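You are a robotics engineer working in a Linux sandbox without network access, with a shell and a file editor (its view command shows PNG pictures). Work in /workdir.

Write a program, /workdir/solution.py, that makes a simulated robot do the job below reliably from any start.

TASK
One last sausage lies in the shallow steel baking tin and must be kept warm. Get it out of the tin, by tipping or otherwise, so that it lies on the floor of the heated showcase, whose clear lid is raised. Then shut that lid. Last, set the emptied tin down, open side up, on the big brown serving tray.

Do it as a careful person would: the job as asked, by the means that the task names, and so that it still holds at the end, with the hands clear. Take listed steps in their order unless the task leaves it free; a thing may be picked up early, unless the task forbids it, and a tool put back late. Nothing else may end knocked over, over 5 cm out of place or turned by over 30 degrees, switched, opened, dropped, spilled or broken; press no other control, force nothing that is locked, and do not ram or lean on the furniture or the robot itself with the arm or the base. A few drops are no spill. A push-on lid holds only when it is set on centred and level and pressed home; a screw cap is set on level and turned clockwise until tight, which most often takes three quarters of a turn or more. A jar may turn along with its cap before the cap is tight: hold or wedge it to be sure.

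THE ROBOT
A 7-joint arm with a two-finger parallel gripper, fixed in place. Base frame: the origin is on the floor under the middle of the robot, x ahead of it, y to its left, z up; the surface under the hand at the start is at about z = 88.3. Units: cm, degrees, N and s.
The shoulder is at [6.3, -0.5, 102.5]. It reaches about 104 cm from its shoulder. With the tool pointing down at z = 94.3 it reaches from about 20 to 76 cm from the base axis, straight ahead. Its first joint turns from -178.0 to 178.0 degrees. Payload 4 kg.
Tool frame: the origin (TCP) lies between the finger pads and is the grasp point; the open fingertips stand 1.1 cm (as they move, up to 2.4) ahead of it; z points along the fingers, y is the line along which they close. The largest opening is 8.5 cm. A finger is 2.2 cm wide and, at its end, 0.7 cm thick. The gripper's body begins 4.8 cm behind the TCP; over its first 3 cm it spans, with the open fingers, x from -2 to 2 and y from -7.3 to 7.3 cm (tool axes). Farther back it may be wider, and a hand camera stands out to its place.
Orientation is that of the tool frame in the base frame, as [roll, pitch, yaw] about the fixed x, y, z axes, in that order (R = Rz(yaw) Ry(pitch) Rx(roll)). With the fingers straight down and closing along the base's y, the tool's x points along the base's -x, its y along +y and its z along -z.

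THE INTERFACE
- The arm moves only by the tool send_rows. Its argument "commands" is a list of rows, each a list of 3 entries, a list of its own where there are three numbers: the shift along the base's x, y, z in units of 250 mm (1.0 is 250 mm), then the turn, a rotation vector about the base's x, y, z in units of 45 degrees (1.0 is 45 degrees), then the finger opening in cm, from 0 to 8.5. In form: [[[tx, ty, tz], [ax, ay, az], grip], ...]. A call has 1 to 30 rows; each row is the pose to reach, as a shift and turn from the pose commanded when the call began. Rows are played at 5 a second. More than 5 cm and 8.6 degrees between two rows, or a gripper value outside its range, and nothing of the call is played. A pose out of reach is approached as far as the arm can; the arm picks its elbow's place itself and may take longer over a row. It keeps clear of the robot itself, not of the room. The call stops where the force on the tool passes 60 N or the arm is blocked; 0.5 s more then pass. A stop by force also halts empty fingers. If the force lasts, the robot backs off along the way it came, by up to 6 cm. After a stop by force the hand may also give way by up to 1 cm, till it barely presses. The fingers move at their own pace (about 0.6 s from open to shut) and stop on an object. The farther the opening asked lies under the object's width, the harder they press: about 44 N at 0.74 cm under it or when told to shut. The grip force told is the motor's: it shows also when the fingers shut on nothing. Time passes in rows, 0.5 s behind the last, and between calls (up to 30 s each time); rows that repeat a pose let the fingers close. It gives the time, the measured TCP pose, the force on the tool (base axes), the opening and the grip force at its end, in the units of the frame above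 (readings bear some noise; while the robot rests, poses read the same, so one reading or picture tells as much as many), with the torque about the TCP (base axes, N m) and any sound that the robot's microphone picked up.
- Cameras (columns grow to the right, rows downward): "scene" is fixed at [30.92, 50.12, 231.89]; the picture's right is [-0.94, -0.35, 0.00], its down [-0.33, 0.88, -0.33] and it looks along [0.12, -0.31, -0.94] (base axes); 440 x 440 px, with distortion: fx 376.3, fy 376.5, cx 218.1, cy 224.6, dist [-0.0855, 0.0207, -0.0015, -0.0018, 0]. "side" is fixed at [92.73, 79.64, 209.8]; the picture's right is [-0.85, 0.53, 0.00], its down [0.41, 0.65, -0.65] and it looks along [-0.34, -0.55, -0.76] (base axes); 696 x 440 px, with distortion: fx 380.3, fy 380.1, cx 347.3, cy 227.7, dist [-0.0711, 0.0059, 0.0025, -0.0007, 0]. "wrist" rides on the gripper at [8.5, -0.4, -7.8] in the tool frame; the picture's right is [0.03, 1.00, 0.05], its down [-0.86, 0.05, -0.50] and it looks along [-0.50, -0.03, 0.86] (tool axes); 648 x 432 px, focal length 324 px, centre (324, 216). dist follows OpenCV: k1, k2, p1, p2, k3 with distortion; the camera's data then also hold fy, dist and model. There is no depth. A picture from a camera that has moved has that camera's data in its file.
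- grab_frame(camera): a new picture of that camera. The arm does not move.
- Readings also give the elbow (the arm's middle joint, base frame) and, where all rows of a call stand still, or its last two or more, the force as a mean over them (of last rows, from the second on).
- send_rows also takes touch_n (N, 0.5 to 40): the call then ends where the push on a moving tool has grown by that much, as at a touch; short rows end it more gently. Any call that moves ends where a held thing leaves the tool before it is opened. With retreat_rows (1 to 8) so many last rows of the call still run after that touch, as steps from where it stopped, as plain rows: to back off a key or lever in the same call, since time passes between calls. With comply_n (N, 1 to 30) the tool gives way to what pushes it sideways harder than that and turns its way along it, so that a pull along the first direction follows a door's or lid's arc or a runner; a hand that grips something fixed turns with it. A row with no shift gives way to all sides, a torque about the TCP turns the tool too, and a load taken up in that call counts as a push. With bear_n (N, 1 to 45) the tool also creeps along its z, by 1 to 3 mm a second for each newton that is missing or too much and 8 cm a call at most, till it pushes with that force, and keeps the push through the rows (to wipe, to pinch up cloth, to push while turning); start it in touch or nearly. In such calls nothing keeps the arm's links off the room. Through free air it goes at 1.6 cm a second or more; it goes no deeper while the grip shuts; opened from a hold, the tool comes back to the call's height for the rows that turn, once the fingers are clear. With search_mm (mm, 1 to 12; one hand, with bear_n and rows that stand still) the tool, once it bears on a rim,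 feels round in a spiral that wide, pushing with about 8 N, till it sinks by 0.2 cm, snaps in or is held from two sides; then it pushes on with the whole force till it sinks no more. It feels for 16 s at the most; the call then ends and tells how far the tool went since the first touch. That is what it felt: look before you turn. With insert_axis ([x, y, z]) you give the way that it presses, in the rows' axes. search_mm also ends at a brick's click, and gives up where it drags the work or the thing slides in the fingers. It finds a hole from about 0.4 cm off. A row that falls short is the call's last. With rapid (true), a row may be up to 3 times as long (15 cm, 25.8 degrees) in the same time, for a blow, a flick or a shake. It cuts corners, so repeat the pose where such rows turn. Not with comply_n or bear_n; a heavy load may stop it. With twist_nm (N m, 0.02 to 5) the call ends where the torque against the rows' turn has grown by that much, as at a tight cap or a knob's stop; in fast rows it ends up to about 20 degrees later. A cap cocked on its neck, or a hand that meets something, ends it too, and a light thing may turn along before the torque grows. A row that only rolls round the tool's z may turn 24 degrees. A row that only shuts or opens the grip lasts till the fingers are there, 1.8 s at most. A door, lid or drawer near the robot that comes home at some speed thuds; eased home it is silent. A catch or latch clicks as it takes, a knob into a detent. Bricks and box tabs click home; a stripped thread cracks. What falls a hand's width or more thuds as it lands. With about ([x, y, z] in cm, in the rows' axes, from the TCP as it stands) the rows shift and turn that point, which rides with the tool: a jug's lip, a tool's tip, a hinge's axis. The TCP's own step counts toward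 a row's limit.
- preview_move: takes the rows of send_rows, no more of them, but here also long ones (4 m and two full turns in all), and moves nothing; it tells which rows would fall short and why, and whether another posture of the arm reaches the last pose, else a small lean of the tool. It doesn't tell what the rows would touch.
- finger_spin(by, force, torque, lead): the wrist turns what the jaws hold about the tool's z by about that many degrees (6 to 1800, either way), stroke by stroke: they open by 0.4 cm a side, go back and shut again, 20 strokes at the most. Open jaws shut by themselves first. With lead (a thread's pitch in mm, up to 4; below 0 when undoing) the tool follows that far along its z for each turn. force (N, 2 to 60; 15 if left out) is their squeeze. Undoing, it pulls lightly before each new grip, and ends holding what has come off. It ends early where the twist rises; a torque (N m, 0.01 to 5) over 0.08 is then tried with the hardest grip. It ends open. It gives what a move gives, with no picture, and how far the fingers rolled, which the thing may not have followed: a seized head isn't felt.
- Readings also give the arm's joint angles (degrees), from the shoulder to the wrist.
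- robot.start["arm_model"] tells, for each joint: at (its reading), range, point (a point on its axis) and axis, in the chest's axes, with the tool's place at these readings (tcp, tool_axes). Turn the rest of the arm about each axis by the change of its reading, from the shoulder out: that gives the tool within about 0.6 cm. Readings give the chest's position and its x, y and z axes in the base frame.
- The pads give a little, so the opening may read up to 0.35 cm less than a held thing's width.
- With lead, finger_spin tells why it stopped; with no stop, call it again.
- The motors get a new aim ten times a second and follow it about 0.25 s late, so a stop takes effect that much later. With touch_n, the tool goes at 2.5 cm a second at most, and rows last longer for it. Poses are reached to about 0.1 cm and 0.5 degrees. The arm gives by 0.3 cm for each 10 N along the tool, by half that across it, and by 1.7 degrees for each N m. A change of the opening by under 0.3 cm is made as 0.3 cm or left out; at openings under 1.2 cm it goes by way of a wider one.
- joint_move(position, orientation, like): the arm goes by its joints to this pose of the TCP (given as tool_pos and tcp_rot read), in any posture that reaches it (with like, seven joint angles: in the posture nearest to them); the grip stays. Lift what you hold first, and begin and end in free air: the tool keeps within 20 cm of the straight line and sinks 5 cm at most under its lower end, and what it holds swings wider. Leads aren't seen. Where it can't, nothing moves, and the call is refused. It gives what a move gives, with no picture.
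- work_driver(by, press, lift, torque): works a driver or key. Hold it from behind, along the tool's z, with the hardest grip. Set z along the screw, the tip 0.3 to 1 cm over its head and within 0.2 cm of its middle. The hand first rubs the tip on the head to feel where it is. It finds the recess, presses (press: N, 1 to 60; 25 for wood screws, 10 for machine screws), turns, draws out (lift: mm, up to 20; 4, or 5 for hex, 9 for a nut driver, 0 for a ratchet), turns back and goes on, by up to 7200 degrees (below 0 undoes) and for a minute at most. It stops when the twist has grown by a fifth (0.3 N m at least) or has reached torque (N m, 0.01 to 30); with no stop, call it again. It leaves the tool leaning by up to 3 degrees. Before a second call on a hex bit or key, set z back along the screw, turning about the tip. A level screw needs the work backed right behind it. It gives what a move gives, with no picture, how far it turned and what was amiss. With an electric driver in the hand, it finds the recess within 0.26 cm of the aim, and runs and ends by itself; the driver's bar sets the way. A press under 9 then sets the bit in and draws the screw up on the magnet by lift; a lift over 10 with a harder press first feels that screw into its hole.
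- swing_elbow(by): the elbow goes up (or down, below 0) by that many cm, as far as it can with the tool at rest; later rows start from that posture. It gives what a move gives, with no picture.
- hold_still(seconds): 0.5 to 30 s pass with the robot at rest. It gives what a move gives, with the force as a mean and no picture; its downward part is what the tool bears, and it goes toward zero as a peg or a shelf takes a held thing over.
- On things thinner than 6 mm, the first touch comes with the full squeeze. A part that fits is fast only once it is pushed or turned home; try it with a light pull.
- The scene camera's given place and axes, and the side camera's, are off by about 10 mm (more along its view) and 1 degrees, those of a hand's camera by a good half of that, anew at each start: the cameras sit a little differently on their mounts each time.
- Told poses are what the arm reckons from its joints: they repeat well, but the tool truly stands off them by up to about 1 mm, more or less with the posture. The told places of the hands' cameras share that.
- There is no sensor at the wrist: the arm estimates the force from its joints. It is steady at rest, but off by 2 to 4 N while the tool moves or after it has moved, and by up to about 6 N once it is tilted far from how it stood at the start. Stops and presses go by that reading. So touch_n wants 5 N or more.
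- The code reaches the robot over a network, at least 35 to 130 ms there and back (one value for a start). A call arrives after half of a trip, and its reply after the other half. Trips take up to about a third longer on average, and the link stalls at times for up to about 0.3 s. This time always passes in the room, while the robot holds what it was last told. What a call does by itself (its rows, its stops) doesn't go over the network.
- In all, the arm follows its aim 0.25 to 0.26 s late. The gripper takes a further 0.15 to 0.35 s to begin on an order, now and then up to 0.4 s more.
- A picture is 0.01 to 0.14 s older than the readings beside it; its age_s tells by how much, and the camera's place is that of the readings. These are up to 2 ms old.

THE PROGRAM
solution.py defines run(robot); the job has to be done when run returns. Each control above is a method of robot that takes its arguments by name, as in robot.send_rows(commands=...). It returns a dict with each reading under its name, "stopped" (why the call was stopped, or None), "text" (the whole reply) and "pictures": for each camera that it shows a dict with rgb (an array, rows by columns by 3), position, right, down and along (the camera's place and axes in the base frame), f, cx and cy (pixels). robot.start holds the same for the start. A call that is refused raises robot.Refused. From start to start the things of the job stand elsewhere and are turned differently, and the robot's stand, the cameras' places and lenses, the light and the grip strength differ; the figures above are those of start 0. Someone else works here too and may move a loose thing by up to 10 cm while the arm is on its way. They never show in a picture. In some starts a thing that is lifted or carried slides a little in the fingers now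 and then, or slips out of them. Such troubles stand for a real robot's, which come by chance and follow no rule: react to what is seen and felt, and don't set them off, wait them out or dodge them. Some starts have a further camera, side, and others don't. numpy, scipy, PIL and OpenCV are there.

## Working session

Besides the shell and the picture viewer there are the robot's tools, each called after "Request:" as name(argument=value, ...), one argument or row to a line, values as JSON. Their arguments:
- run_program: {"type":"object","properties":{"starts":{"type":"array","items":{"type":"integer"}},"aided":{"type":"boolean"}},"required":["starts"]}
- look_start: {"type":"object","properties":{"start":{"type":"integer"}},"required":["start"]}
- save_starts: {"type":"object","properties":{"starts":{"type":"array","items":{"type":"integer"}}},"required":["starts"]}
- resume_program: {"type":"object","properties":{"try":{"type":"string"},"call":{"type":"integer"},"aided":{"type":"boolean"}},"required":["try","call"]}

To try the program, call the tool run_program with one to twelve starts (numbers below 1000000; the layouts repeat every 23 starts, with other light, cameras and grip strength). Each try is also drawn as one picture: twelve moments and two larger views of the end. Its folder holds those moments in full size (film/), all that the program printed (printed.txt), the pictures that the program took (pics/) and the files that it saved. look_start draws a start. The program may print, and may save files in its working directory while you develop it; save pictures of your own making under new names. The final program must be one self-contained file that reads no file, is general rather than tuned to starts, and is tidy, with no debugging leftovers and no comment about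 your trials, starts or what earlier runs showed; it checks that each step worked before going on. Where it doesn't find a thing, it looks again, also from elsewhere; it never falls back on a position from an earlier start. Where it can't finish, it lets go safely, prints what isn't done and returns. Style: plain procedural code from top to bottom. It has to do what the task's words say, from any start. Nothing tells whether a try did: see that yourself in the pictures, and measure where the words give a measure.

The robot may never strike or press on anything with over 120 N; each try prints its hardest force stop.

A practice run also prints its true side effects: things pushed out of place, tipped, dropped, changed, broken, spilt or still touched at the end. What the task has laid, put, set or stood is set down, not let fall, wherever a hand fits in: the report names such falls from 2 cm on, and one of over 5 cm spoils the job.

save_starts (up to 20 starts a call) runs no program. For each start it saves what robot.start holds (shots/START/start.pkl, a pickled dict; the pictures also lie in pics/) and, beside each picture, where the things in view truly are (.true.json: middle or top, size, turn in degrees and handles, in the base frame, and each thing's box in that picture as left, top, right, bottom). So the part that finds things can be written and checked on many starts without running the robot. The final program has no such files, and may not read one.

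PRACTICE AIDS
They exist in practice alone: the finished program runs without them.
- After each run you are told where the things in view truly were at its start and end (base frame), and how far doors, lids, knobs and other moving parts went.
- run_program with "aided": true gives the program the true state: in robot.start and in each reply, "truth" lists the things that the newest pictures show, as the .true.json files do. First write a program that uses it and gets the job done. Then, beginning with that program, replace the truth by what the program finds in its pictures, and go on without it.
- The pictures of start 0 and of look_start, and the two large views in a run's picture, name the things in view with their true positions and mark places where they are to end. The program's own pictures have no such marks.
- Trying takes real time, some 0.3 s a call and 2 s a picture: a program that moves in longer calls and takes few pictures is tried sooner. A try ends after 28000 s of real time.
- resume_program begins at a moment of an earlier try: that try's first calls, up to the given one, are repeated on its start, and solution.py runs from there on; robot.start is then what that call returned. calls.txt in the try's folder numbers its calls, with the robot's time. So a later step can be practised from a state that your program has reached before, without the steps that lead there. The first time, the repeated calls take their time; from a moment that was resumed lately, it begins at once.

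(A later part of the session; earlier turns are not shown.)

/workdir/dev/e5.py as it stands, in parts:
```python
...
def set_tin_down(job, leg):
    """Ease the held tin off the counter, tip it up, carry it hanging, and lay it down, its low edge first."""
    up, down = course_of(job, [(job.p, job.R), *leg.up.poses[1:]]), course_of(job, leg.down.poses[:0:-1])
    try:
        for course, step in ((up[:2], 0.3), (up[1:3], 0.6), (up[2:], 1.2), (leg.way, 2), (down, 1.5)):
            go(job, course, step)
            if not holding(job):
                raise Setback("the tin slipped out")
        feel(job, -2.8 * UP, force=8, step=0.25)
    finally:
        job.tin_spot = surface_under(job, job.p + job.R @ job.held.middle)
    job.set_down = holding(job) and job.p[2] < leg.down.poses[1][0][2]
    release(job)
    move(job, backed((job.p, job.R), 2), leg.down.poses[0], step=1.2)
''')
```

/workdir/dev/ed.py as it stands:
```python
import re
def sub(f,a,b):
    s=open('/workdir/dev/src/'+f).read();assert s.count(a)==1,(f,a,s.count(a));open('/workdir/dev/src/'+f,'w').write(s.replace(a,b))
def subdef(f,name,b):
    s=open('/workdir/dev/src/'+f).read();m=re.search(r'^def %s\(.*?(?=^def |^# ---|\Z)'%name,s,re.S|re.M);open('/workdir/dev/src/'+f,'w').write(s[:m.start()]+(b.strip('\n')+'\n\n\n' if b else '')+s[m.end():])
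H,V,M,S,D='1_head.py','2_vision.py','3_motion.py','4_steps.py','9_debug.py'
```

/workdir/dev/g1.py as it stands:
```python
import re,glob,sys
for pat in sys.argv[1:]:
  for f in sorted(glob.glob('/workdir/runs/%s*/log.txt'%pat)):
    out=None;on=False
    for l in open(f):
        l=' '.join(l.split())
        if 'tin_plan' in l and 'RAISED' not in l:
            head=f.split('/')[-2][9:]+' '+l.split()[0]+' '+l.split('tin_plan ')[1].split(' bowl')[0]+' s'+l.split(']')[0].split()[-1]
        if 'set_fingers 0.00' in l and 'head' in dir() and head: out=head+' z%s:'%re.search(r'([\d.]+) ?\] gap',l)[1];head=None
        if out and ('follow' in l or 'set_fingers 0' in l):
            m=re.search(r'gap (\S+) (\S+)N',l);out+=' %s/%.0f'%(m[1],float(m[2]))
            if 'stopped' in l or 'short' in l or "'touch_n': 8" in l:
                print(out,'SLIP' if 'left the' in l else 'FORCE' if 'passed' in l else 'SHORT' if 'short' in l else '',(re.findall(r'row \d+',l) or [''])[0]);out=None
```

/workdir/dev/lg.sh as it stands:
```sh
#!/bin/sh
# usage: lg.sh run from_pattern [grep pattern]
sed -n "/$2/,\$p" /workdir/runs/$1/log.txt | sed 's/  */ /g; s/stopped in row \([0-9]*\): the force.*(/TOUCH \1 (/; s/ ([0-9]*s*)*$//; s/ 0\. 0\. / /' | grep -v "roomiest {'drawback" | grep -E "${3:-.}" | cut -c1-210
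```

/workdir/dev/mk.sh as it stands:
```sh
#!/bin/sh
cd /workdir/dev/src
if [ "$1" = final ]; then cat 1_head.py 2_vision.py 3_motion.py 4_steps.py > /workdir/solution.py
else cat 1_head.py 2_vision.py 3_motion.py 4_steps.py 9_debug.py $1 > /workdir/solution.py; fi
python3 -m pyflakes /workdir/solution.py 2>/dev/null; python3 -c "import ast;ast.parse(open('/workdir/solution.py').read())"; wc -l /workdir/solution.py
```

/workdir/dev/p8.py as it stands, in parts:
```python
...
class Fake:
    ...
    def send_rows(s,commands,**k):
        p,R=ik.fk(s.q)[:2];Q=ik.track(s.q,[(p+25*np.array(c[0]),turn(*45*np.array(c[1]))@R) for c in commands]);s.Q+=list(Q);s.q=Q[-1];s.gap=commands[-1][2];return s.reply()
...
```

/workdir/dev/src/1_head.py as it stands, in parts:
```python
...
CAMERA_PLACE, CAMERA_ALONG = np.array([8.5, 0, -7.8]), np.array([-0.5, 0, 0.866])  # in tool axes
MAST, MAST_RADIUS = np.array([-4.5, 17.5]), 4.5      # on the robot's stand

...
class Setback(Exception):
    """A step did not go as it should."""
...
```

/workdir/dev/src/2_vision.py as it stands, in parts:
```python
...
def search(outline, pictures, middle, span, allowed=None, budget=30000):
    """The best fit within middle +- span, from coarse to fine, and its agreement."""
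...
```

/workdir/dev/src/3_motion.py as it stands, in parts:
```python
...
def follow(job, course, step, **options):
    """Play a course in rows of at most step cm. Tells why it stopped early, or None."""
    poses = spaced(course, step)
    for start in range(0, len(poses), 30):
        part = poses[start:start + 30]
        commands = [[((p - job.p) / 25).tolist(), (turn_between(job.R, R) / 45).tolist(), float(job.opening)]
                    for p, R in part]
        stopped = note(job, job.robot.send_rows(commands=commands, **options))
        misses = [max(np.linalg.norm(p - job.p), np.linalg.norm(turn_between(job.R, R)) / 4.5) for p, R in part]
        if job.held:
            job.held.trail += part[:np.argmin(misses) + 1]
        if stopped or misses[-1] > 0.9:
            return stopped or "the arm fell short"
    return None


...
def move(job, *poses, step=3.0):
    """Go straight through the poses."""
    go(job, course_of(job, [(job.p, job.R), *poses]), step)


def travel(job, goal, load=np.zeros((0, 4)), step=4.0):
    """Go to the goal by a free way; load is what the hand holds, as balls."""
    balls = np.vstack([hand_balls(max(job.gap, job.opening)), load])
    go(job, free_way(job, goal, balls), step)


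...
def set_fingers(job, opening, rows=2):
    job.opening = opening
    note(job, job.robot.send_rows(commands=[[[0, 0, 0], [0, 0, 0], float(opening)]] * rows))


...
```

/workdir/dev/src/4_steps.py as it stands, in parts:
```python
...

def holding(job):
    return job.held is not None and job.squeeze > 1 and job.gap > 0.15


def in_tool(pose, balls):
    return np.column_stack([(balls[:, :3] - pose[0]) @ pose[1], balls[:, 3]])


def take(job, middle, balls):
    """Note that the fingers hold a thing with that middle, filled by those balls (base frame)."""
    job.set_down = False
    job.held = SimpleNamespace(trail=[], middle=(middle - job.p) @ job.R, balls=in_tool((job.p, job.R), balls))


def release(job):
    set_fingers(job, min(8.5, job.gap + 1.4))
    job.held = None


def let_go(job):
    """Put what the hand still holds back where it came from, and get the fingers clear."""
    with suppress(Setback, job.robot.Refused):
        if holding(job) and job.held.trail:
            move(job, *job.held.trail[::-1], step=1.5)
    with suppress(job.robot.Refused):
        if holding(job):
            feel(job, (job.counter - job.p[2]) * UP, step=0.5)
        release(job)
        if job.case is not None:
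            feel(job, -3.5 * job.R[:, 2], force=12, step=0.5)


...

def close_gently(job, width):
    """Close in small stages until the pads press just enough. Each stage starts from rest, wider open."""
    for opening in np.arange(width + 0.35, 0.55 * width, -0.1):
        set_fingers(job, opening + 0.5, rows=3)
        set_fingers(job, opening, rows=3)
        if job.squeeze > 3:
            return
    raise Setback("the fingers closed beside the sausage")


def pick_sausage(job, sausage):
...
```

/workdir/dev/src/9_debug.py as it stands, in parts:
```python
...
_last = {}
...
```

```bash
cd /workdir/dev; ./lg.sh 040_start92 "survey ====" "follow|set_f|sausage_in" | sed -n 5,26p | cut -c1-170; python3 g1.py 040_start72 040_start9[034] | cut -c1-140; for r in 040_start88 040_start95; do ./lg.sh $r "survey ====" "tin_plan" | head -7| cut -c1-140; done
```

```text
t68 sausage_in [36.96 20.66 89.77] w2.18 h-179 o0.53 False TRUE [37.2, 20.6, 89.9] yaw -89.0 tilt 2
t69 follow -> [ 36.4 20.7 95.7 0.2 -15. 0.6] | p [36.38 20.53 95.65] gap 4.52 0.1N F [-1.3, 0.6, -1.3] q [ 38 7 -5 120 16 43 -53] |
t73 follow {'touch_n': 6} -> [ 36.4 20.5 89.6 0.2 -15.3 0.5] | p [36.5 20.62 91.16] gap 4.52 0.2N F [-0.7, 0.4, -1.3] q [ 39 12 -4 124 20 34 -58] | TOUCH 14
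t73 follow -> [ 36.5 20.6 91.5 0.2 -15. 0.6] | p [36.41 20.58 91.43] gap 4.52 0.0N F [-2.3, -2.3, -1.6] q [ 39 11 -4 124 20 35 -58] |
t75 set_fingers 3.03 p [36.42 20.61 91.44] gap 3.04 0.0N F [-1.6, -0.4, -1.7] q [ 39 12 -4 124 20 35 -58]
t77 set_fingers 2.53 p [36.42 20.61 91.45] gap 2.52 0.1N F [-1.6, -0.4, -1.7] q [ 39 12 -4 124 20 35 -58]
t78 set_fingers 2.93 p [36.42 20.61 91.45] gap 2.92 0.2N F [-1.6, -0.5, -1.7] q [ 39 12 -4 124 20 35 -58]
t80 set_fingers 2.43 p [36.42 20.61 91.45] gap 2.44 0.0N F [-1.7, -0.2, -1.6] q [ 39 12 -4 124 20 35 -58]
t82 set_fingers 2.83 p [36.42 20.61 91.45] gap 2.84 0.1N F [-1.6, -0.3, -1.6] q [ 39 12 -4 124 20 35 -58]
t83 set_fingers 2.33 p [36.42 20.6 91.45] gap 2.32 0.3N F [-1.8, -0.4, -1.6] q [ 39 12 -4 124 20 35 -58]
t84 set_fingers 2.73 p [36.42 20.61 91.45] gap 2.72 0.0N F [-1.7, -0.4, -1.6] q [ 39 12 -4 124 20 35 -58]
t86 set_fingers 2.23 p [36.42 20.6 91.44] gap 2.28 1.0N F [-1.6, -0.3, -2.0] q [ 39 12 -4 124 20 35 -58]
t87 set_fingers 2.63 p [36.42 20.6 91.44] gap 2.68 0.1N F [-1.6, -0.4, -1.6] q [ 39 12 -4 124 20 35 -58]
t89 set_fingers 2.13 p [36.42 20.6 91.42] gap 2.12 0.0N F [-1.6, -0.3, -1.6] q [ 39 12 -4 124 20 35 -58]
t91 set_fingers 2.53 p [36.42 20.6 91.41] gap 2.52 0.0N F [-1.5, -0.2, -1.6] q [ 39 12 -4 124 20 35 -58]
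t92 set_fingers 2.03 p [36.42 20.6 91.4 ] gap 2.08 1.3N F [-1.6, -0.3, -2.1] q [ 39 12 -4 124 20 35 -58]
t94 set_fingers 2.43 p [36.42 20.6 91.4 ] gap 2.44 0.0N F [-1.7, -0.3, -1.7] q [ 39 12 -4 124 20 35 -58]
t96 set_fingers 1.93 p [36.42 20.59 91.39] gap 1.96 0.1N F [-1.4, 0.2, -1.7] q [ 39 12 -4 124 20 35 -58]
t97 set_fingers 2.33 p [36.42 20.59 91.4 ] gap 2.36 0.0N F [-1.5, 0.2, -1.6] q [ 39 12 -4 124 20 35 -58]
t99 set_fingers 1.83 p [36.42 20.59 91.4 ] gap 1.92 3.2N F [-2.3, -0.3, -2.3] q [ 39 12 -4 124 20 35 -58]
t100 follow -> [ 36.4 20.6 95.9 -0.1 -15.1 0.6] | p [36.37 20.61 95.9 ] gap 1.92 2.7N F [-0.7, 0.8, -1.0] q [ 38 7 -6 119 16 44 -53] |
t107 follow -> [ 68.1 -4.6 103.4 0.3 -15. 1.1] | p [ 68.07 -4.59 103.44] gap 1.92 1.8N F [-2.4, -2.1, 0.1] q [ 11 35 31 65 -22 70 19] |
72 t167 N 19 tilt 58 grip (10, -90, -10) 10 s1.06 z90.95: 0.59/8 0.59/23 0.53/22 0.53/22 0.43/21 FORCE row 4
72 t242 N 19 tilt 50 grip (10, 90, 20) 20 s1.06 z91.05: 0.59/23 0.53/22 0.47/22 0.43/21 0.47/22 0.40/21 0.37/21  row 6
72 t329 N 19 tilt 58 grip (10, 90, 20) 10 s1.07 z91.22: 0.59/23 0.53/22 0.53/22 0.40/21 0.40/21 0.47/22 0.47/22  row 6
72 t404 N 19 tilt 58 grip (10, 90, 20) 10 s1.06 z91.2: 0.56/23 0.47/22 0.53/22 0.40/21 0.40/21 0.47/22 0.47/22  row 6
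72 t476 N 19 tilt 58 grip (10, -90, 20) 10 s1.07 z91.21: 0.56/22 0.53/22 0.53/22 0.40/21 0.00/17 SLIP row 10
72 t544 N 19 tilt 50 grip (10, 90, -10) 10 s1.06 z91.01: 0.59/23 0.53/21 0.53/22 0.43/22 0.00/19 1.40/0 1.40/0 1.40/0 8.53/0 8.53/0 2.60/0 2
72 t661 N 19 tilt 58 grip (10, 90, -10) 20 s1.07 z90.99: 0.59/23 0.53/22 0.53/22 0.43/21 0.43/21 0.40/21 0.40/21  row 6
72 t739 N 19 tilt 58 grip (10, 90, -10) 20 s1.07 z90.99: 0.59/23 0.53/22 0.53/22 0.40/21 0.40/21 0.37/21 0.40/20  row 7
72 t802 N 19 tilt 58 grip (10, 90, 20) 10 s1.07 z91.1: 0.59/23 0.53/21 0.53/22 0.00/19 SLIP row 12
72 t855 N 19 tilt 58 grip (10, -90, -10) 10 s1.05 z90.94: 0.59/8 0.59/24 0.47/22 0.53/22 0.40/21 0.40/20 0.47/21 0.56/23  row 8
72 t934 N 19 tilt 58 grip (10, -90, 20) 20 s1.06 z91.05: 0.59/24 0.53/22 0.53/22 0.40/21 0.00/19 SLIP row 30
90 t163 N 26 tilt 38 grip (20, 90, 40) 20 s0.97 z90.54: 0.36/28 0.36/28 0.36/29 0.00/26 SLIP row 14
90 t212 N 26 tilt 38 grip (10, 90, 40) 20 s0.97 z90.42: 0.58/32 0.47/30 0.47/29 0.00/26 SLIP row 10
90 t266 N 26 tilt 37 grip (20, 90, 40) 20 s0.96 z90.38: 0.36/28 0.36/28 0.36/28 0.36/28 0.36/28 0.36/28 0.36/28  row 9
93 t172 N 28 tilt 37 grip (20, 90, 10) 20 s0.98 z91.57: 0.36/34 0.36/34 0.40/34 0.00/28 SLIP row 6
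93 t247 N 28 tilt 37 grip (20, 90, 20) 10 s1. z91.63: 0.36/33 0.40/33 0.40/34 0.40/33 0.40/33 0.43/34 0.49/34  row 8
93 t320 N 28 tilt 37 grip (20, 90, -40) 20 s1. z91.57: 0.36/33 0.36/33 0.36/33 0.40/33 0.43/34 0.36/33 0.36/33  row 8
94 t162 N 17 tilt 58 grip (10, -90, 30) 20 s1. z90.: 0.56/20 0.48/19 0.48/19 0.39/18 0.39/18 0.36/18 0.36/18  row 5
94 t238 N 17 tilt 58 grip (20, 90, -30) 20 s0.99 z89.94: 0.39/18 0.36/18 0.39/17 0.39/19 0.00/17 SLIP row 16
94 t291 N 17 tilt 58 grip (10, -90, 10) 20 s0.99 z89.99: 0.56/20 0.48/19 0.48/19 0.39/17 0.36/18 0.36/18 0.36/18  row 8
94 t362 N 17 tilt 58 grip (20, 90, -30) 20 s1. z89.98: 0.36/18 0.39/17 0.39/18 0.36/18 0.39/18 0.36/17 0.39/17  row 10
t158 tin_plan N 25 tilt 51 grip (10, 90, 10) 20 bowl 2.0 d 12.9 room -56.1 [ 32.92 16.81 89.52 203.58 1.06]
t217 tin_plan N 25 tilt 51 grip (10, 90, 0) 10 bowl 1.5 d 14.5 room -64.0 [ 32.3 8.8 89.52 193.98 1.06]
t285 tin_plan N 25 tilt 51 grip (10, 90, 20) 10 bowl 14.5 d 15.4 room -61.5 [ 33.62 10.3 89.52 198.91 1.06]
t348 tin_plan N 25 tilt 52 grip (10, 90, 20) 20 bowl 14.3 d 14.6 room -56.8 [ 32.77 15.76 89.52 205.75 1.06]
t409 tin_plan N 25 tilt 50 grip (20, 90, 10) 10 bowl 9.2 d 11.8 room -56.4 [ 33.29 16.41 89.52 201.7 1.05]
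t468 tin_plan N 25 tilt 51 grip (20, 90, 10) 10 bowl 9.2 d 14.2 room -61.4 [ 32.55 10.68 89.52 202.74 1.06]
t530 tin_plan N 25 tilt 51 grip (10, 90, 20) 20 bowl 14.2 d 13.0 room -59.7 [ 33.4 12.33 89.52 198.98 1.05]
t161 tin_plan N 20 tilt 58 grip (10, -90, -10) 10 bowl 2.3 d 14.2 room -58.3 [ 36.25 -18.39 89.81 143.9 1.04]
t223 tin_plan N 20 tilt 58 grip (10, -90, -10) 10 bowl 1.6 d 14.9 room -56.4 [ 36.33 -15.32 89.81 152.88 1.05]
t300 tin_plan N 20 tilt 58 grip (10, -90, -10) 10 bowl 1.5 d 15.0 room -57.5 [ 36.76 -17.24 89.81 155.9 1.04]
t386 tin_plan N 20 tilt 58 grip (20, -90, -40) 20 bowl 15.0 d 8.8 room -56.1 [ 37.13 -15.76 89.81 150.27 1.05]
t469 tin_plan N 20 tilt 58 grip (10, -90, -20) 10 bowl 15.3 d 9.5 room -57.3 [ 36.49 -17.02 89.81 146.55 1.05]
t552 tin_plan N 20 tilt 58 grip (10, -90, 20) 10 bowl 15.5 d 12.4 room -47.8 [ 36.68 -8.28 89.81 200.9 1.04]
t591 tin_plan N 20 tilt 58 grip (10, -90, -30) 10 bowl 14.0 d 10.2 room -54.6 [ 37.47 -13.93 89.81 156.22 1.05]
```

```bash
cd /workdir/dev; grep -E " (7[2-9]|8[0-9]|9[0-9])\.. s" ../runs/040_start92/calls.txt | tr '\n' ' '; python3 g1.py 040_start92; cat > g2.py <<'EOF'
import re,glob,sys
for pat in sys.argv[1:]:
  for f in sorted(glob.glob('/workdir/runs/%s*/log.txt'%pat)):
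    t=open(f).read();N=re.search(r'tin_plan N (\d+)',t);t=t.split('put_sausage_in ====')[0]
    m=re.findall(r'set_fingers (\S+) .* gap (\S+) (\S+)N',t)
    print(f.split('/')[-2],N and N[1],' '.join('%s:%s/%s'%b for a,b in zip(m,m[1:]) if abs(float(a[0])-float(b[0])-.5)<.011))
EOF
python3 g2.py 040; cat > src/x6.py <<'EOF'

def run(robot):
    _last.update(robot.start)
    def do(*values):
        t = _last["clock"]
        r = robot.send_rows(commands=[[[0, 0, 0], [0, 0, 0], float(v)] for v in values]); _last.update(r)
        return "[%.1f] %.2f/%.1f" % (r["clock"] - t, r["finger_gap"], r["grasp_force"])
    o = 2.13
    for i in range(8):
        out = []
        for k in range(4):
            do(*[o + .5] * 3); out.append(do(*[o] * 3))
        print("%.2f" % o, *out)
        if _last["grasp_force"] < 2: o -= 0.1
EOF
./mk.sh x6.py
```

```text
25 72.6 s send_rows 26 73.4 s send_rows 27 75.0 s send_rows 28 76.7 s send_rows 29 78.3 s send_rows 30 79.9 s send_rows 31 81.5 s send_rows 32 82.9 s send_rows 33 84.5 s send_rows 34 86.1 s send_rows 35 87.4 s send_rows 36 89.3 s send_rows 37 90.9 s send_rows 38 92.5 s send_rows 39 93.7 s send_rows 40 95.7 s send_rows 41 96.9 s send_rows 42 98.6 s send_rows 92 t170 N 30 tilt 37 grip (10, -90, -40) 20 s0.99 z91.13: 0.56/36 0.48/36 0.48/35 0.36/34 0.36/34 0.40/34 0.36/34  row 11
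040_start72 19 2.34:2.39/0.1 2.24:2.29/0.1 2.14:2.20/0.0 2.04:2.11/0.4 1.94:2.08/2.3 1.84:2.05/3.5
040_start88 25 2.51:2.52/0.1 2.41:2.45/0.1 2.31:2.33/0.1 2.21:2.28/1.1 2.11:2.23/4.2
040_start89 18 2.11:2.11/0.0 2.01:2.05/0.0 1.91:1.98/0.9 1.81:1.95/3.3
040_start90 26 2.46:2.48/0.1 2.36:2.41/0.1 2.26:2.30/0.0 2.16:2.20/0.1 2.06:2.12/0.6 1.96:2.12/4.1
040_start91 31 2.32:2.31/0.1 2.22:2.24/0.1 2.12:2.16/0.7 2.02:2.83/1.8 1.92:1.96/0.9 1.82:1.92/2.2 1.72:1.89/5.5
040_start92 30 2.53:2.52/0.1 2.43:2.44/0.0 2.33:2.32/0.3 2.23:2.28/1.0 2.13:2.12/0.0 2.03:2.08/1.3 1.93:1.96/0.1 1.83:1.92/3.2
040_start93 28 2.24:2.23/0.1 2.14:2.12/0.0 2.04:2.09/1.3 1.94:2.03/2.2 1.84:2.00/4.5
040_start94 17 2.40:2.44/0.0 2.30:2.32/0.0 2.20:2.24/0.1 2.10:2.21/0.7 2.00:2.16/2.9 1.90:2.16/3.7
040_start95 20 2.31:2.30/0.0 2.21:2.24/0.0 2.11:2.11/0.1 2.01:2.11/1.2 1.91:2.08/2.8 1.81:2.05/4.1
040_start96 33 2.17:2.13/0.0 2.07:2.05/0.1 1.97:2.01/1.2 1.87:1.98/2.0 1.77:1.94/5.7
040_start97 34 2.18:2.24/0.0 2.08:2.11/0.1 1.98:1.96/0.4 1.88:1.92/2.0 1.78:1.88/2.5 1.68:1.83/5.7
040_start98 32 2.19:2.24/0.1 2.09:2.12/0.1 1.99:2.04/0.2 1.89:1.96/4.0
1370 /workdir/solution.py
```

Request:
resume_program(
  try="040_start92",
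  call=34,
  aided=true,
)

```text
start 92: the program ran to its end; ended at 186 s after 64 calls; force stops 0; side effects: sausage broken; baking tray is still touched; sausage is still touched; picture: runs/041_start92/film.png
truly, at the start (base frame, cm): sausage middle [37.2, 20.6, 89.9], turned -89.0 degrees; heated showcase floor top [74.9, -14.5, 97.0], turned -89.0 degrees; showcase lid middle [69.5, -14.6, 142.6], turned to 51.6 degrees (shut 0.0, open 72.0); baking tray middle [37.2, 20.8, 89.1], turned -89.0 degrees; serving tray middle [69.7, 52.1, 89.5], turned 178.0 degrees
truly, at the end (base frame, cm): sausage middle [37.2, 20.8, 89.7], turned -87.0 degrees; heated showcase floor top [74.9, -14.5, 97.0], turned -89.0 degrees; showcase lid middle [69.5, -14.6, 142.6], turned to 51.6 degrees (shut 0.0, open 72.0); baking tray middle [37.2, 20.8, 89.1], turned -89.0 degrees; serving tray middle [69.7, 52.1, 89.5], turned 178.0 degrees; cereal bowl middle [34.9, 54.0, 91.1], turned -131.0 degrees
truly, parts that move: showcase lid turns from 0 (shut) to 72 (open) degrees: 51.6 at the start, 51.6 to 51.6 on the way, 51.6 at the end
2.13 [1.9] 2.12/0.1 [1.6] 2.12/0.0 [1.6] 2.12/0.1 [1.6] 2.12/0.1
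2.03 [1.4] 2.08/0.9 [1.4] 2.08/1.0 [1.6] 2.08/0.6 [1.5] 2.08/0.5
1.93 [1.6] 2.04/3.6 [1.6] 2.04/3.6 [1.9] 1.92/0.0 [1.4] 1.96/0.5
1.83 [1.4] 1.92/1.6 [1.6] 1.88/2.5 [1.7] 1.92/0.9 [1.6] 1.92/2.1
1.83 [2.0] 1.92/1.7 [1.6] 1.92/1.1 [1.6] 1.92/2.4 [2.0] 1.92/2.5
1.83 [1.6] 1.92/1.2 [1.5] 1.92/2.2 [1.6] 1.92/1.8 [1.6] 1.92/2.0
1.83 [1.6] 1.92/1.7 [1.6] 1.88/2.5 [1.4] 1.92/1.1 [1.4] 1.88/2.7
1.83 [1.5] 1.92/1.0 [1.4] 1.88/2.2 [1.6] 1.92/1.2 [1.4] 1.88/2.2
```

```bash
cd /workdir/dev; sed -i 's/    o = 2.13/    o = 2.13; do(2.7, 2.7, 2.7); robot.send_rows(commands=[[[0, 0, 0.25 \/ 25], [0, 0, 0], 2.7]] * 2)/; s/range(8)/range(12)/' src/x6.py; ./mk.sh x6.py
```

```text
1370 /workdir/solution.py
```

Request:
resume_program(
  try="040_start92",
  call=34,
  aided=true,
)

```text
start 92: the program ran to its end; ended at 237 s after 98 calls; force stops 0; side effects: sausage broken; sausage is still touched; picture: runs/042_start92/film.png
truly, at the start (base frame, cm): sausage middle [37.2, 20.6, 89.9], turned -89.0 degrees; heated showcase floor top [74.9, -14.5, 97.0], turned -89.0 degrees; showcase lid middle [69.5, -14.6, 142.6], turned to 51.6 degrees (shut 0.0, open 72.0); baking tray middle [37.2, 20.8, 89.1], turned -89.0 degrees; serving tray middle [69.7, 52.1, 89.5], turned 178.0 degrees
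truly, at the end (base frame, cm): sausage middle [37.3, 20.6, 89.6], turned -87.0 degrees; heated showcase floor top [74.9, -14.5, 97.0], turned -89.0 degrees; showcase lid middle [69.5, -14.6, 142.6], turned to 51.6 degrees (shut 0.0, open 72.0); baking tray middle [37.2, 20.8, 89.1], turned -89.0 degrees; serving tray middle [69.7, 52.1, 89.5], turned 178.0 degrees; cereal bowl middle [34.9, 54.0, 91.1], turned -131.0 degrees
truly, parts that move: showcase lid turns from 0 (shut) to 72 (open) degrees: 51.6 at the start, 51.6 to 51.6 on the way, 51.6 at the end
2.13 [1.9] 2.40/0.1 [1.6] 2.16/0.1 [1.5] 2.16/0.1 [1.4] 2.16/0.1
2.03 [1.4] 2.08/0.3 [1.6] 2.08/0.3 [1.4] 2.08/0.1 [1.6] 2.04/1.8
1.93 [1.6] 2.04/2.3 [1.4] 2.00/2.9 [1.6] 2.00/3.1 [2.0] 2.00/0.5
1.83 [1.6] 1.88/1.7 [1.6] 1.92/0.6 [1.6] 1.88/2.3 [1.7] 1.92/1.3
1.73 [2.0] 2.72/0.0 [1.5] 1.72/0.7 [1.6] 1.72/0.2 [1.6] 1.72/0.4
1.63 [1.6] 1.68/1.9 [1.5] 1.72/0.6 [1.4] 1.68/2.2 [1.4] 1.72/1.3
1.53 [1.5] 1.68/4.1 [1.6] 1.64/3.3 [1.6] 1.64/4.0 [1.6] 1.68/3.9
1.53 [1.7] 1.68/3.4 [1.4] 1.68/3.6 [1.6] 1.68/3.4 [2.0] 1.60/2.1
1.53 [1.4] 1.64/3.4 [1.8] 1.68/3.7 [1.9] 1.68/4.2 [1.8] 1.68/3.6
1.53 [1.6] 1.64/3.1 [1.6] 1.64/4.2 [1.5] 1.64/3.2 [1.4] 1.64/4.0
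1.53 [1.6] 1.68/3.6 [1.4] 1.68/4.0 [1.6] 1.68/4.1 [1.6] 1.64/3.2
1.53 [1.6] 1.64/3.3 [1.6] 1.64/3.7 [1.4] 1.64/3.4 [1.4] 1.68/3.8
```

```bash
cd /workdir/dev; cat > src/x6.py <<'EOF'

def run(robot):
    _last.update(robot.start)
    def do(v, dx=0.12):
        t = _last["clock"]
        r = robot.send_rows(commands=[[[x / 25, 0, 0], [0, 0, 0], float(v)] for x in (dx, 2 * dx, dx, 0)]); _last.update(r)
        return "[%.1f] %.2f/%.1f" % (r["clock"] - t, r["finger_gap"], r["grasp_force"])
    o = 2.13; do(2.7); robot.send_rows(commands=[[[0, 0, 0.2 / 25], [0, 0, 0], 2.7]] * 2)
    for i in range(12):
        out = []
        for k in range(4):
            out.append(do(o + .5)); out.append(do(o) + " |")
        print("%.2f" % o, *out)
        if _last["grasp_force"] < 2: o -= 0.1
    print(robot.preview_move(commands=[[[0, 0, 0], [0, 0, 0], o]]).keys())
EOF
./mk.sh x6.py
```

```text
1371 /workdir/solution.py
```

Request:
resume_program(
  try="040_start92",
  call=34,
  aided=true,
)

```text
start 92: the program ran to its end; ended at 230 s after 99 calls; force stops 0; side effects: sausage broken; sausage is still touched; picture: runs/043_start92/film.png
truly, at the start (base frame, cm): sausage middle [37.2, 20.6, 89.9], turned -89.0 degrees; heated showcase floor top [74.9, -14.5, 97.0], turned -89.0 degrees; showcase lid middle [69.5, -14.6, 142.6], turned to 51.6 degrees (shut 0.0, open 72.0); baking tray middle [37.2, 20.8, 89.1], turned -89.0 degrees; serving tray middle [69.7, 52.1, 89.5], turned 178.0 degrees
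truly, at the end (base frame, cm): sausage middle [35.6, 20.8, 89.6], turned -94.0 degrees; heated showcase floor top [74.9, -14.5, 97.0], turned -89.0 degrees; showcase lid middle [69.5, -14.6, 142.6], turned to 51.6 degrees (shut 0.0, open 72.0); baking tray middle [37.2, 20.8, 89.1], turned -89.0 degrees; serving tray middle [69.7, 52.1, 89.5], turned 178.0 degrees; cereal bowl middle [34.9, 54.0, 91.1], turned -131.0 degrees
truly, parts that move: showcase lid turns from 0 (shut) to 72 (open) degrees: 51.6 at the start, 51.6 to 51.6 on the way, 51.6 at the end
2.13 [2.4] 2.68/0.0 [1.9] 2.40/0.1 | [1.4] 2.60/0.1 [1.4] 2.12/0.1 | [1.4] 2.60/0.1 [1.5] 2.12/0.1 | [1.4] 2.60/0.0 [1.4] 2.12/0.1 |
2.03 [1.4] 2.52/0.1 [1.4] 2.04/1.8 | [1.4] 2.56/0.1 [1.4] 2.08/0.6 | [1.5] 2.56/0.1 [1.4] 2.08/1.1 | [1.4] 2.56/0.1 [1.4] 2.08/0.9 |
1.93 [1.4] 2.48/0.0 [1.4] 2.00/3.4 | [1.5] 2.48/0.0 [2.2] 1.92/0.1 | [1.5] 2.44/0.2 [1.4] 1.92/0.0 | [1.4] 2.44/0.1 [1.4] 1.96/0.5 |
1.83 [1.4] 2.36/0.0 [1.4] 1.92/1.3 | [1.4] 2.40/0.0 [1.5] 1.88/2.4 | [1.4] 2.36/0.1 [1.4] 1.92/1.2 | [1.4] 2.28/0.0 [1.4] 1.88/2.5 |
1.83 [1.4] 2.36/0.0 [1.4] 1.92/0.8 | [1.4] 2.28/0.0 [1.5] 1.88/1.6 | [1.4] 2.36/0.1 [1.4] 1.92/1.7 | [1.4] 2.28/0.2 [1.9] 1.88/2.2 |
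1.83 [1.4] 2.36/0.0 [1.4] 1.92/1.3 | [1.5] 2.40/0.1 [1.4] 1.88/2.6 | [1.4] 2.36/0.0 [1.4] 1.92/1.1 | [1.4] 2.40/0.0 [1.5] 1.88/2.0 |
1.83 [1.4] 2.36/0.0 [1.4] 1.92/1.2 | [1.4] 2.40/0.0 [1.4] 1.88/2.3 | [1.4] 2.36/0.1 [1.4] 1.92/1.5 | [1.5] 2.36/0.0 [1.4] 1.88/2.6 |
1.83 [1.4] 2.36/0.1 [1.4] 1.92/1.5 | [1.4] 2.36/0.1 [1.4] 1.92/1.2 | [1.5] 2.28/0.1 [1.4] 1.88/2.0 | [1.4] 2.36/0.0 [1.4] 1.88/0.9 |
1.73 [1.4] 2.28/0.2 [1.9] 1.76/0.0 | [1.4] 2.24/0.1 [1.4] 1.76/1.4 | [1.4] 2.28/0.1 [1.4] 1.76/0.2 | [1.4] 2.28/0.0 [1.4] 1.80/0.5 |
1.63 [1.5] 2.20/0.0 [1.4] 1.72/3.1 | [1.4] 2.16/0.1 [2.2] 2.48/0.0 | [1.4] 2.20/0.1 [1.5] 1.72/3.0 | [1.4] 2.16/0.0 [1.9] 1.76/3.2 |
1.63 [1.4] 2.20/0.1 [1.4] 1.72/3.2 | [1.5] 2.16/0.1 [2.1] 2.16/2.6 | [1.4] 2.12/0.0 [1.4] 1.72/2.5 | [1.4] 2.20/0.1 [2.1] 1.72/0.9 |
1.53 [1.4] 2.00/0.1 [1.4] 1.68/4.7 | [1.4] 2.04/0.0 [1.4] 1.68/3.9 | [1.4] 2.04/0.0 [2.0] 2.52/0.1 | [1.4] 2.04/0.1 [1.4] 1.60/2.0 |
dict_keys(['stopped', 'text', 'every row is in reach', 'truth', 'pictures'])
```

```bash
cd /workdir/dev; cat > g3.py <<'EOF'
import re,glob,sys
for pat in sys.argv[1:]:
  for f in sorted(glob.glob('/workdir/runs/%s*/log.txt'%pat)):
    L=open(f).read().split('\n')
    for k,l in enumerate(L):
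        if 'close_gently p' in l:
            print(f.split('/')[-2].replace('_start','/'),'>'.join(m[2] for x in L[k:k+4] if (m:=re.search(r'gap (\S+) (\S+)N',x))),end=' | ')
  print()
EOF
python3 g3.py 010 011 019 020 030 040
```

```text
010/0 4.0>3.7>4.0 | 010/24 3.9>3.3>3.9 | 010/28 3.9>3.9>3.8 | 010/38 3.1>2.3>1.5 | 010/39 6.3>6.9>6.3 | 010/42 4.8>4.9>5.3 | 
011/47 3.8>4.5>4.4>4.3 | 011/49 4.2>3.6>3.9>3.5 | 011/51 3.1>2.7>2.7>3.2 | 011/53 3.6>3.6>3.3>3.6 | 011/59 5.9>5.5>5.4>6.3 | 011/61 3.6>2.9>3.0>3.1 | 011/62 3.3>3.6>3.5>3.6 | 011/63 3.4>3.2>3.1>3.1 | 011/65 6.9>6.2>6.3>6.3 | 011/66 22.4>22.8>22.0 | 011/66 3.7>3.4>4.2 | 011/66 3.5>3.7>3.7 | 011/66 4.3>4.3>3.7 | 011/66 4.0>4.9>5.7 | 011/66 4.6>4.4>4.2 | 011/66 5.1>4.5>4.7 | 
019/49 4.0>4.2>3.8>3.7 | 019/51 3.9>3.3>3.8>3.9 | 019/53 3.8>4.4>3.4>3.5 | 019/60 4.2>4.6>3.8>3.7 | 019/62 20.9>0.1>0.1 | 019/62 5.3>6.0>5.2>5.0 | 019/64 3.6>3.1>3.4>3.0 | 
020/66 5.6>5.6>5.3>4.9 | 020/67 3.2>4.0>3.8>3.9 | 020/68 4.7>4.5>3.5>3.0 | 020/69 3.5>3.8>3.8>3.1 | 020/70 4.5>3.5>4.2>4.2 | 020/71 3.8>3.3>3.5>3.5 | 020/72 3.2>2.9>2.9>3.6 | 020/73 4.9>4.9>4.6>4.6 | 020/74 4.4>4.8>4.6>4.6 | 020/75 5.3>5.8>6.5>5.8 | 020/76 4.7>5.4>5.2>5.6 | 020/77 3.1>4.0>2.8>3.4 | 
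030/71 3.9>3.3>4.4>3.7 | 030/72 19.4>0.9>0.0 | 030/72 4.4>4.4>4.5>3.7 | 030/73 5.1>5.3>5.6>5.5 | 030/74 3.6>3.8>4.5>4.2 | 030/78 4.8>4.2>5.0>4.2 | 030/79 5.8>5.2>5.6>5.1 | 030/80 4.8>5.6>5.8>6.2 | 030/81 5.4>6.3>5.9>6.4 | 030/82 3.6>3.8>3.9>4.2 | 030/84 4.5>5.4>5.2>4.7 | 030/86 4.4>4.8>4.8>4.3 | 030/88 3.1>3.0>2.7>3.0 | 
040/72 3.5>3.8>3.4>4.0 | 040/88 4.2>4.2>3.6>3.5 | 040/89 3.3>3.0>3.0>3.0 | 040/90 4.1>4.0>4.2>4.4 | 040/91 5.5>5.9>5.6>5.3 | 040/92 3.2>2.7>1.8>3.0 | 040/93 4.5>5.2>5.1>4.8 | 040/94 3.7>4.0>3.1>3.5 | 040/95 4.1>4.8>4.1>6.5 | 040/96 5.7>5.7>6.0>5.8 | 040/97 5.7>6.6>5.5>6.2 | 040/98 4.0>3.4>3.8>3.5 | 
```

```bash
cd /workdir/dev; cat > src/x6.py <<'EOF'

def run(robot):
    _last.update(robot.start)
    def do(*values):
        t = _last["clock"]
        r = robot.send_rows(commands=[[[0, 0, 0], [0, 0, 0], float(v)] for v in values]); _last.update(r)
        return "%s%.2f/%.1f" % ("LONG" * (r["clock"] - t > 1.82), r["finger_gap"], r["grasp_force"])
    for o in (2.22, 2.19, 2.03, 2.07, 2.16, 2.11):
        out = []
        for k in range(10):
            do(*[2.7] * 3); out.append(do(*[o] * 3))
        print("%.2f" % o, *out)
EOF
./mk.sh x6.py
```

```text
1368 /workdir/solution.py
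```

Request:
resume_program(
  try="040_start92",
  call=34,
  aided=true,
)

```text
start 92: the program ran to its end; ended at 273 s after 120 calls; force stops 0; side effects: sausage broken; the hand isn't clear of sausage; picture: runs/044_start92/film.png
truly, at the start (base frame, cm): sausage middle [37.2, 20.6, 89.9], turned -89.0 degrees; heated showcase floor top [74.9, -14.5, 97.0], turned -89.0 degrees; showcase lid middle [69.5, -14.6, 142.6], turned to 51.6 degrees (shut 0.0, open 72.0); baking tray middle [37.2, 20.8, 89.1], turned -89.0 degrees; serving tray middle [69.7, 52.1, 89.5], turned 178.0 degrees
truly, at the end (base frame, cm): sausage middle [37.2, 20.7, 89.8], turned -87.0 degrees; heated showcase floor top [74.9, -14.5, 97.0], turned -89.0 degrees; showcase lid middle [69.5, -14.6, 142.6], turned to 51.6 degrees (shut 0.0, open 72.0); baking tray middle [37.2, 20.8, 89.1], turned -89.0 degrees; serving tray middle [69.7, 52.1, 89.5], turned 178.0 degrees; cereal bowl middle [34.9, 54.0, 91.1], turned -131.0 degrees
truly, parts that move: showcase lid turns from 0 (shut) to 72 (open) degrees: 51.6 at the start, 51.6 to 51.6 on the way, 51.6 at the end
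2.22 2.28/0.2 2.24/1.7 2.28/1.3 2.28/1.1 2.24/1.5 2.28/0.9 2.28/0.7 2.24/1.5 2.28/1.3 2.28/0.8
2.19 2.24/2.1 2.28/1.0 2.24/2.1 2.28/1.2 2.24/2.5 2.28/1.4 2.28/1.3 2.24/1.8 2.28/1.2 2.24/2.1
2.03 2.20/4.7 2.20/3.8 LONG2.04/9.2 LONG2.00/0.0 2.04/0.4 2.04/0.1 2.04/0.0 2.04/0.0 2.04/0.0 2.04/0.1
2.07 2.04/0.0 2.04/0.1 2.04/0.0 2.04/0.0 2.04/0.1 2.04/0.1 2.04/0.1 2.04/0.0 2.04/0.1 2.04/0.0
2.16 2.16/0.0 2.16/0.2 2.16/0.1 2.16/0.0 2.16/0.0 2.16/0.1 2.16/0.2 2.16/0.0 2.16/0.0 2.16/0.0
2.11 2.16/0.0 2.16/0.0 2.16/0.1 2.16/0.1 2.16/0.0 2.16/0.0 2.16/0.0 LONG2.16/0.0 2.16/0.1 2.16/0.0
```

```bash
cd /workdir/dev; cat > e6.py <<'EOF'
from ed import *
subdef(S,'close_gently','''
def close_gently(job, width):
    """Close in small stages until the pads just press. Each stage starts from rest, wider open."""
    for opening in np.arange(width + 0.28, 0.7 * width, -0.04):
        set_fingers(job, opening + 0.5, rows=3)
        set_fingers(job, opening, rows=3)
        if 1.5 < job.squeeze < 7 and job.gap < opening + 0.3:
            return
    raise Setback("the fingers closed beside the sausage")
''')
subdef(S,'holding','''
def holding(job):
    """Whether the hand holds a thing; in doubt it is taken to."""
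    return job.held is not None and job.gap > 0.15 and (job.squeeze > LEAST_SQUEEZE or not job.held.gone)
''')
sub(S,"job.held = SimpleNamespace(trail=[], middle=(middle - job.p) @ job.R, balls=in_tool((job.p, job.R), balls))",
"""job.held = SimpleNamespace(trail=[], gone=False, middle=(middle - job.p) @ job.R,
                               balls=in_tool((job.p, job.R), balls))""")
sub(M,"""            job.held.trail += part[:np.argmin(misses) + 1]
""","""            job.held.trail += part[:np.argmin(misses) + 1]
            job.held.gone = "left the tool" in (stopped or "")
""")
sub(S,"""        if holding(job):
            travel(job, place.poses[0], job.held.balls, step=2.5)
        if not holding(job):
            raise Setback("the sausage slipped out")
""","""        if job.squeeze < LEAST_SQUEEZE:
            raise Setback("the sausage is not held well")
        travel(job, place.poses[0], job.held.balls, step=2.5)
""")
sub(S,"""    job.set_down = holding(job)
    release(job)
    move(job, place.poses[0])""","""    job.set_down = holding(job)
    release(job)
    move(job, place.poses[0])""")
sub(H,"MAST, MAST_RADIUS","LEAST_SQUEEZE = 0.5                                 # N that show a thing between the pads\nMAST, MAST_RADIUS")
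EOF
python3 e6.py; ./lg.sh 040_start95 "tin_plan" "follow|plan|set_f|baking" | head -14 | cut -c1-200;  ./lg.sh 040_start72 "t934 tin_plan" "follow|plan|set_f|baking|SOUND" | head -14 | cut -c1-200; python3 snaps.py 040_start95:15,16,17,18 040_start88:15,16,17,18
```

```text
t161 tin_plan N 20 tilt 58 grip (10, -90, -10) 10 bowl 2.3 d 14.2 room -58.3 [ 36.25 -18.39 89.81 143.9 1.04]
t186 follow -> [ 29.4 -1.2 95.5 -10.2 -9.8 88.4] | p [29.36 -1.25 95.41] gap 2.62 0.0N F [-0.4, 1.3, 0.2] q [ 29 -10 14 136 20 49 61] |
t186 search baking tray [37.52 -2.19 88.25 0.77 1.04] 0.09 TRUE [37.5, -1.7, 89.0] yaw -91.0 tilt 1
t186 search baking tray [34.9 0.83 88.51 -0.21 1.04] 0.10 TRUE [37.5, -1.7, 89.0] yaw -91.0 tilt 1
t190 follow {'touch_n': 6} -> [ 29.4 -1.2 89.9 -10.2 -9.7 88.7] | p [29.41 -1.25 90.9 ] gap 2.62 0.3N F [0.2, 1.6, 0.2] q [ 28 -3 15 142 22 36 58] | TOUCH 14
t192 set_fingers 1.25 p [29.43 -1.21 90.9 ] gap 1.28 0.1N F [0.6, 1.9, 0.9] q [ 28 -3 15 142 22 36 58]
t194 follow {'touch_n': 6} -> [ 29.4 -1.2 89.9 -10.1 -9.6 88.4] | p [29.39 -1.22 90.91] gap 1.28 0.1N F [-0.7, 2.2, 0.4] q [ 28 -3 15 142 22 36 58] | TOUCH 3
t196 set_fingers 0.00 p [29.39 -1.21 90.96] gap 0.61 26.4N F [-0.9, 1.9, 0.6] q [ 28 -4 15 142 22 36 57]
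t197 follow -> [ 29.4 -1.2 92.5 -10.2 -9.8 88.4] | p [29.4 -1.32 92.45] gap 0.51 24.1N F [-1.0, 0.9, -1.3] q [ 28 -6 14 140 21 41 59] |
t198 follow -> [ 29.4 -1.2 92.5 -10.2 -9.8 88.4] | p [29.4 -1.19 92.52] gap 0.48 24.6N F [-0.1, 1.1, -1.1] q [ 28 -6 14 140 22 41 58] |
t199 follow -> [ 33.8 -3. 110.9 -19.7 33.7 107.8] | p [28.6 -1.84 94.66] gap 0.48 24.9N F [-5.4, 3.0, 1.8] q [ 28 -7 16 135 17 50 67] | TOUCH 4
t200 follow -> [ 29.4 -1.2 91.2 -10.1 -9.9 88.1] | p [27.95 -1.77 90.92] gap 0.64 26.6N F [-25.9, -7.6, 4.6] q [ 28 -4 15 142 21 38 60] | the arm fell short
t202 follow {'touch_n': 6} -> [ 28. -1.8 88.5 -10.4 -7.9 88.5] | p [27.92 -1.72 90.96] gap 0.64 26.7N F [-0.9, 2.5, 0.0] q [ 27 -5 14 143 22 38 59] | TOUCH 2
t203 set_fingers 2.04 p [28.03 -1.78 90.88] gap 1.98 0.0N F [1.7, 1.4, 0.4] q [ 27 -4 15 142 21 38 60]
t934 tin_plan N 19 tilt 58 grip (10, -90, 20) 20 bowl -2.0 d 8.1 room 3.5 [76.15 33.32 90.34 3.66 1.06]
t948 follow -> [ 28. -14.5 95.4 13.6 -17.7 64.8] | p [ 28.09 -14.52 95.39] gap 2.64 0.0N F [2.0, -0.2, -1.3] q [ -4 1 58 130 -28 56 143] |
t948 search baking tray [ 35.29 -17.46 88.64 -27.87 1.06] 0.15 TRUE [35.7, -17.3, 89.0] yaw 63.0 tilt 1
t948 search baking tray [ 34.72 -18.83 88.34 -26.74 1.06] 0.16 TRUE [35.7, -17.3, 89.0] yaw 63.0 tilt 1
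t952 follow {'touch_n': 6} -> [ 28.1 -14.5 89.8 13.4 -17.7 64.6] | p [ 28.13 -14.55 90.97] gap 2.64 0.0N F [1.2, -1.3, 2.6] q [ -7 11 61 135 -40 53 161] | TOUCH 13
t954 set_fingers 1.25 p [ 28.04 -14.45 91. ] gap 1.27 1.2N F [0.1, -0.4, 1.9] q [ -7 11 61 135 -39 53 161]
t956 follow {'touch_n': 6} -> [ 28. -14.4 89.8 13.5 -17.5 64.7] | p [ 28.06 -14.49 91.01] gap 1.24 0.7N F [0.3, -1.6, 1.4] q [ -7 11 61 135 -40 53 161] | TOUCH 2
t958 set_fingers 0.00 p [ 28.07 -14.47 91.05] gap 0.59 23.5N F [1.5, -0.4, 2.5] q [ -7 10 61 136 -40 53 161]
t959 follow -> [ 28. -14.5 92.4 13.6 -17.7 64.8] | p [ 28.12 -14.48 92.32] gap 0.53 22.3N F [1.8, -1.5, -0.4] q [ -5 8 61 134 -36 54 156] |
t961 follow -> [ 25.8 -13.3 92.4 13.6 -17.7 64.8] | p [ 25.8 -13.34 92.48] gap 0.53 21.8N F [3.1, -1.4, -1.2] q [ -4 3 62 137 -31 52 153] |
t966 follow -> [ 27.1 -5.7 110.9 42.2 1.8 26.1] | p [ 26.99 -5.65 110.93] gap 0.40 20.7N F [3.3, -0.7, -1.8] q [ -7 8 49 104 -26 109 85] |
t972 SOUND heard: thud
t972 follow -> [ 61.8 37.7 111.6 42.2 2.3 26.7] | p [ 24.64 32.51 110.93] gap 0.00 19.4N F [2.1, -1.1, 0.4] q [ 44 5 19 105 -44 81 42] | stopped in row 30: the held thing left the tool; the command
t974 SOUND heard: thud
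```

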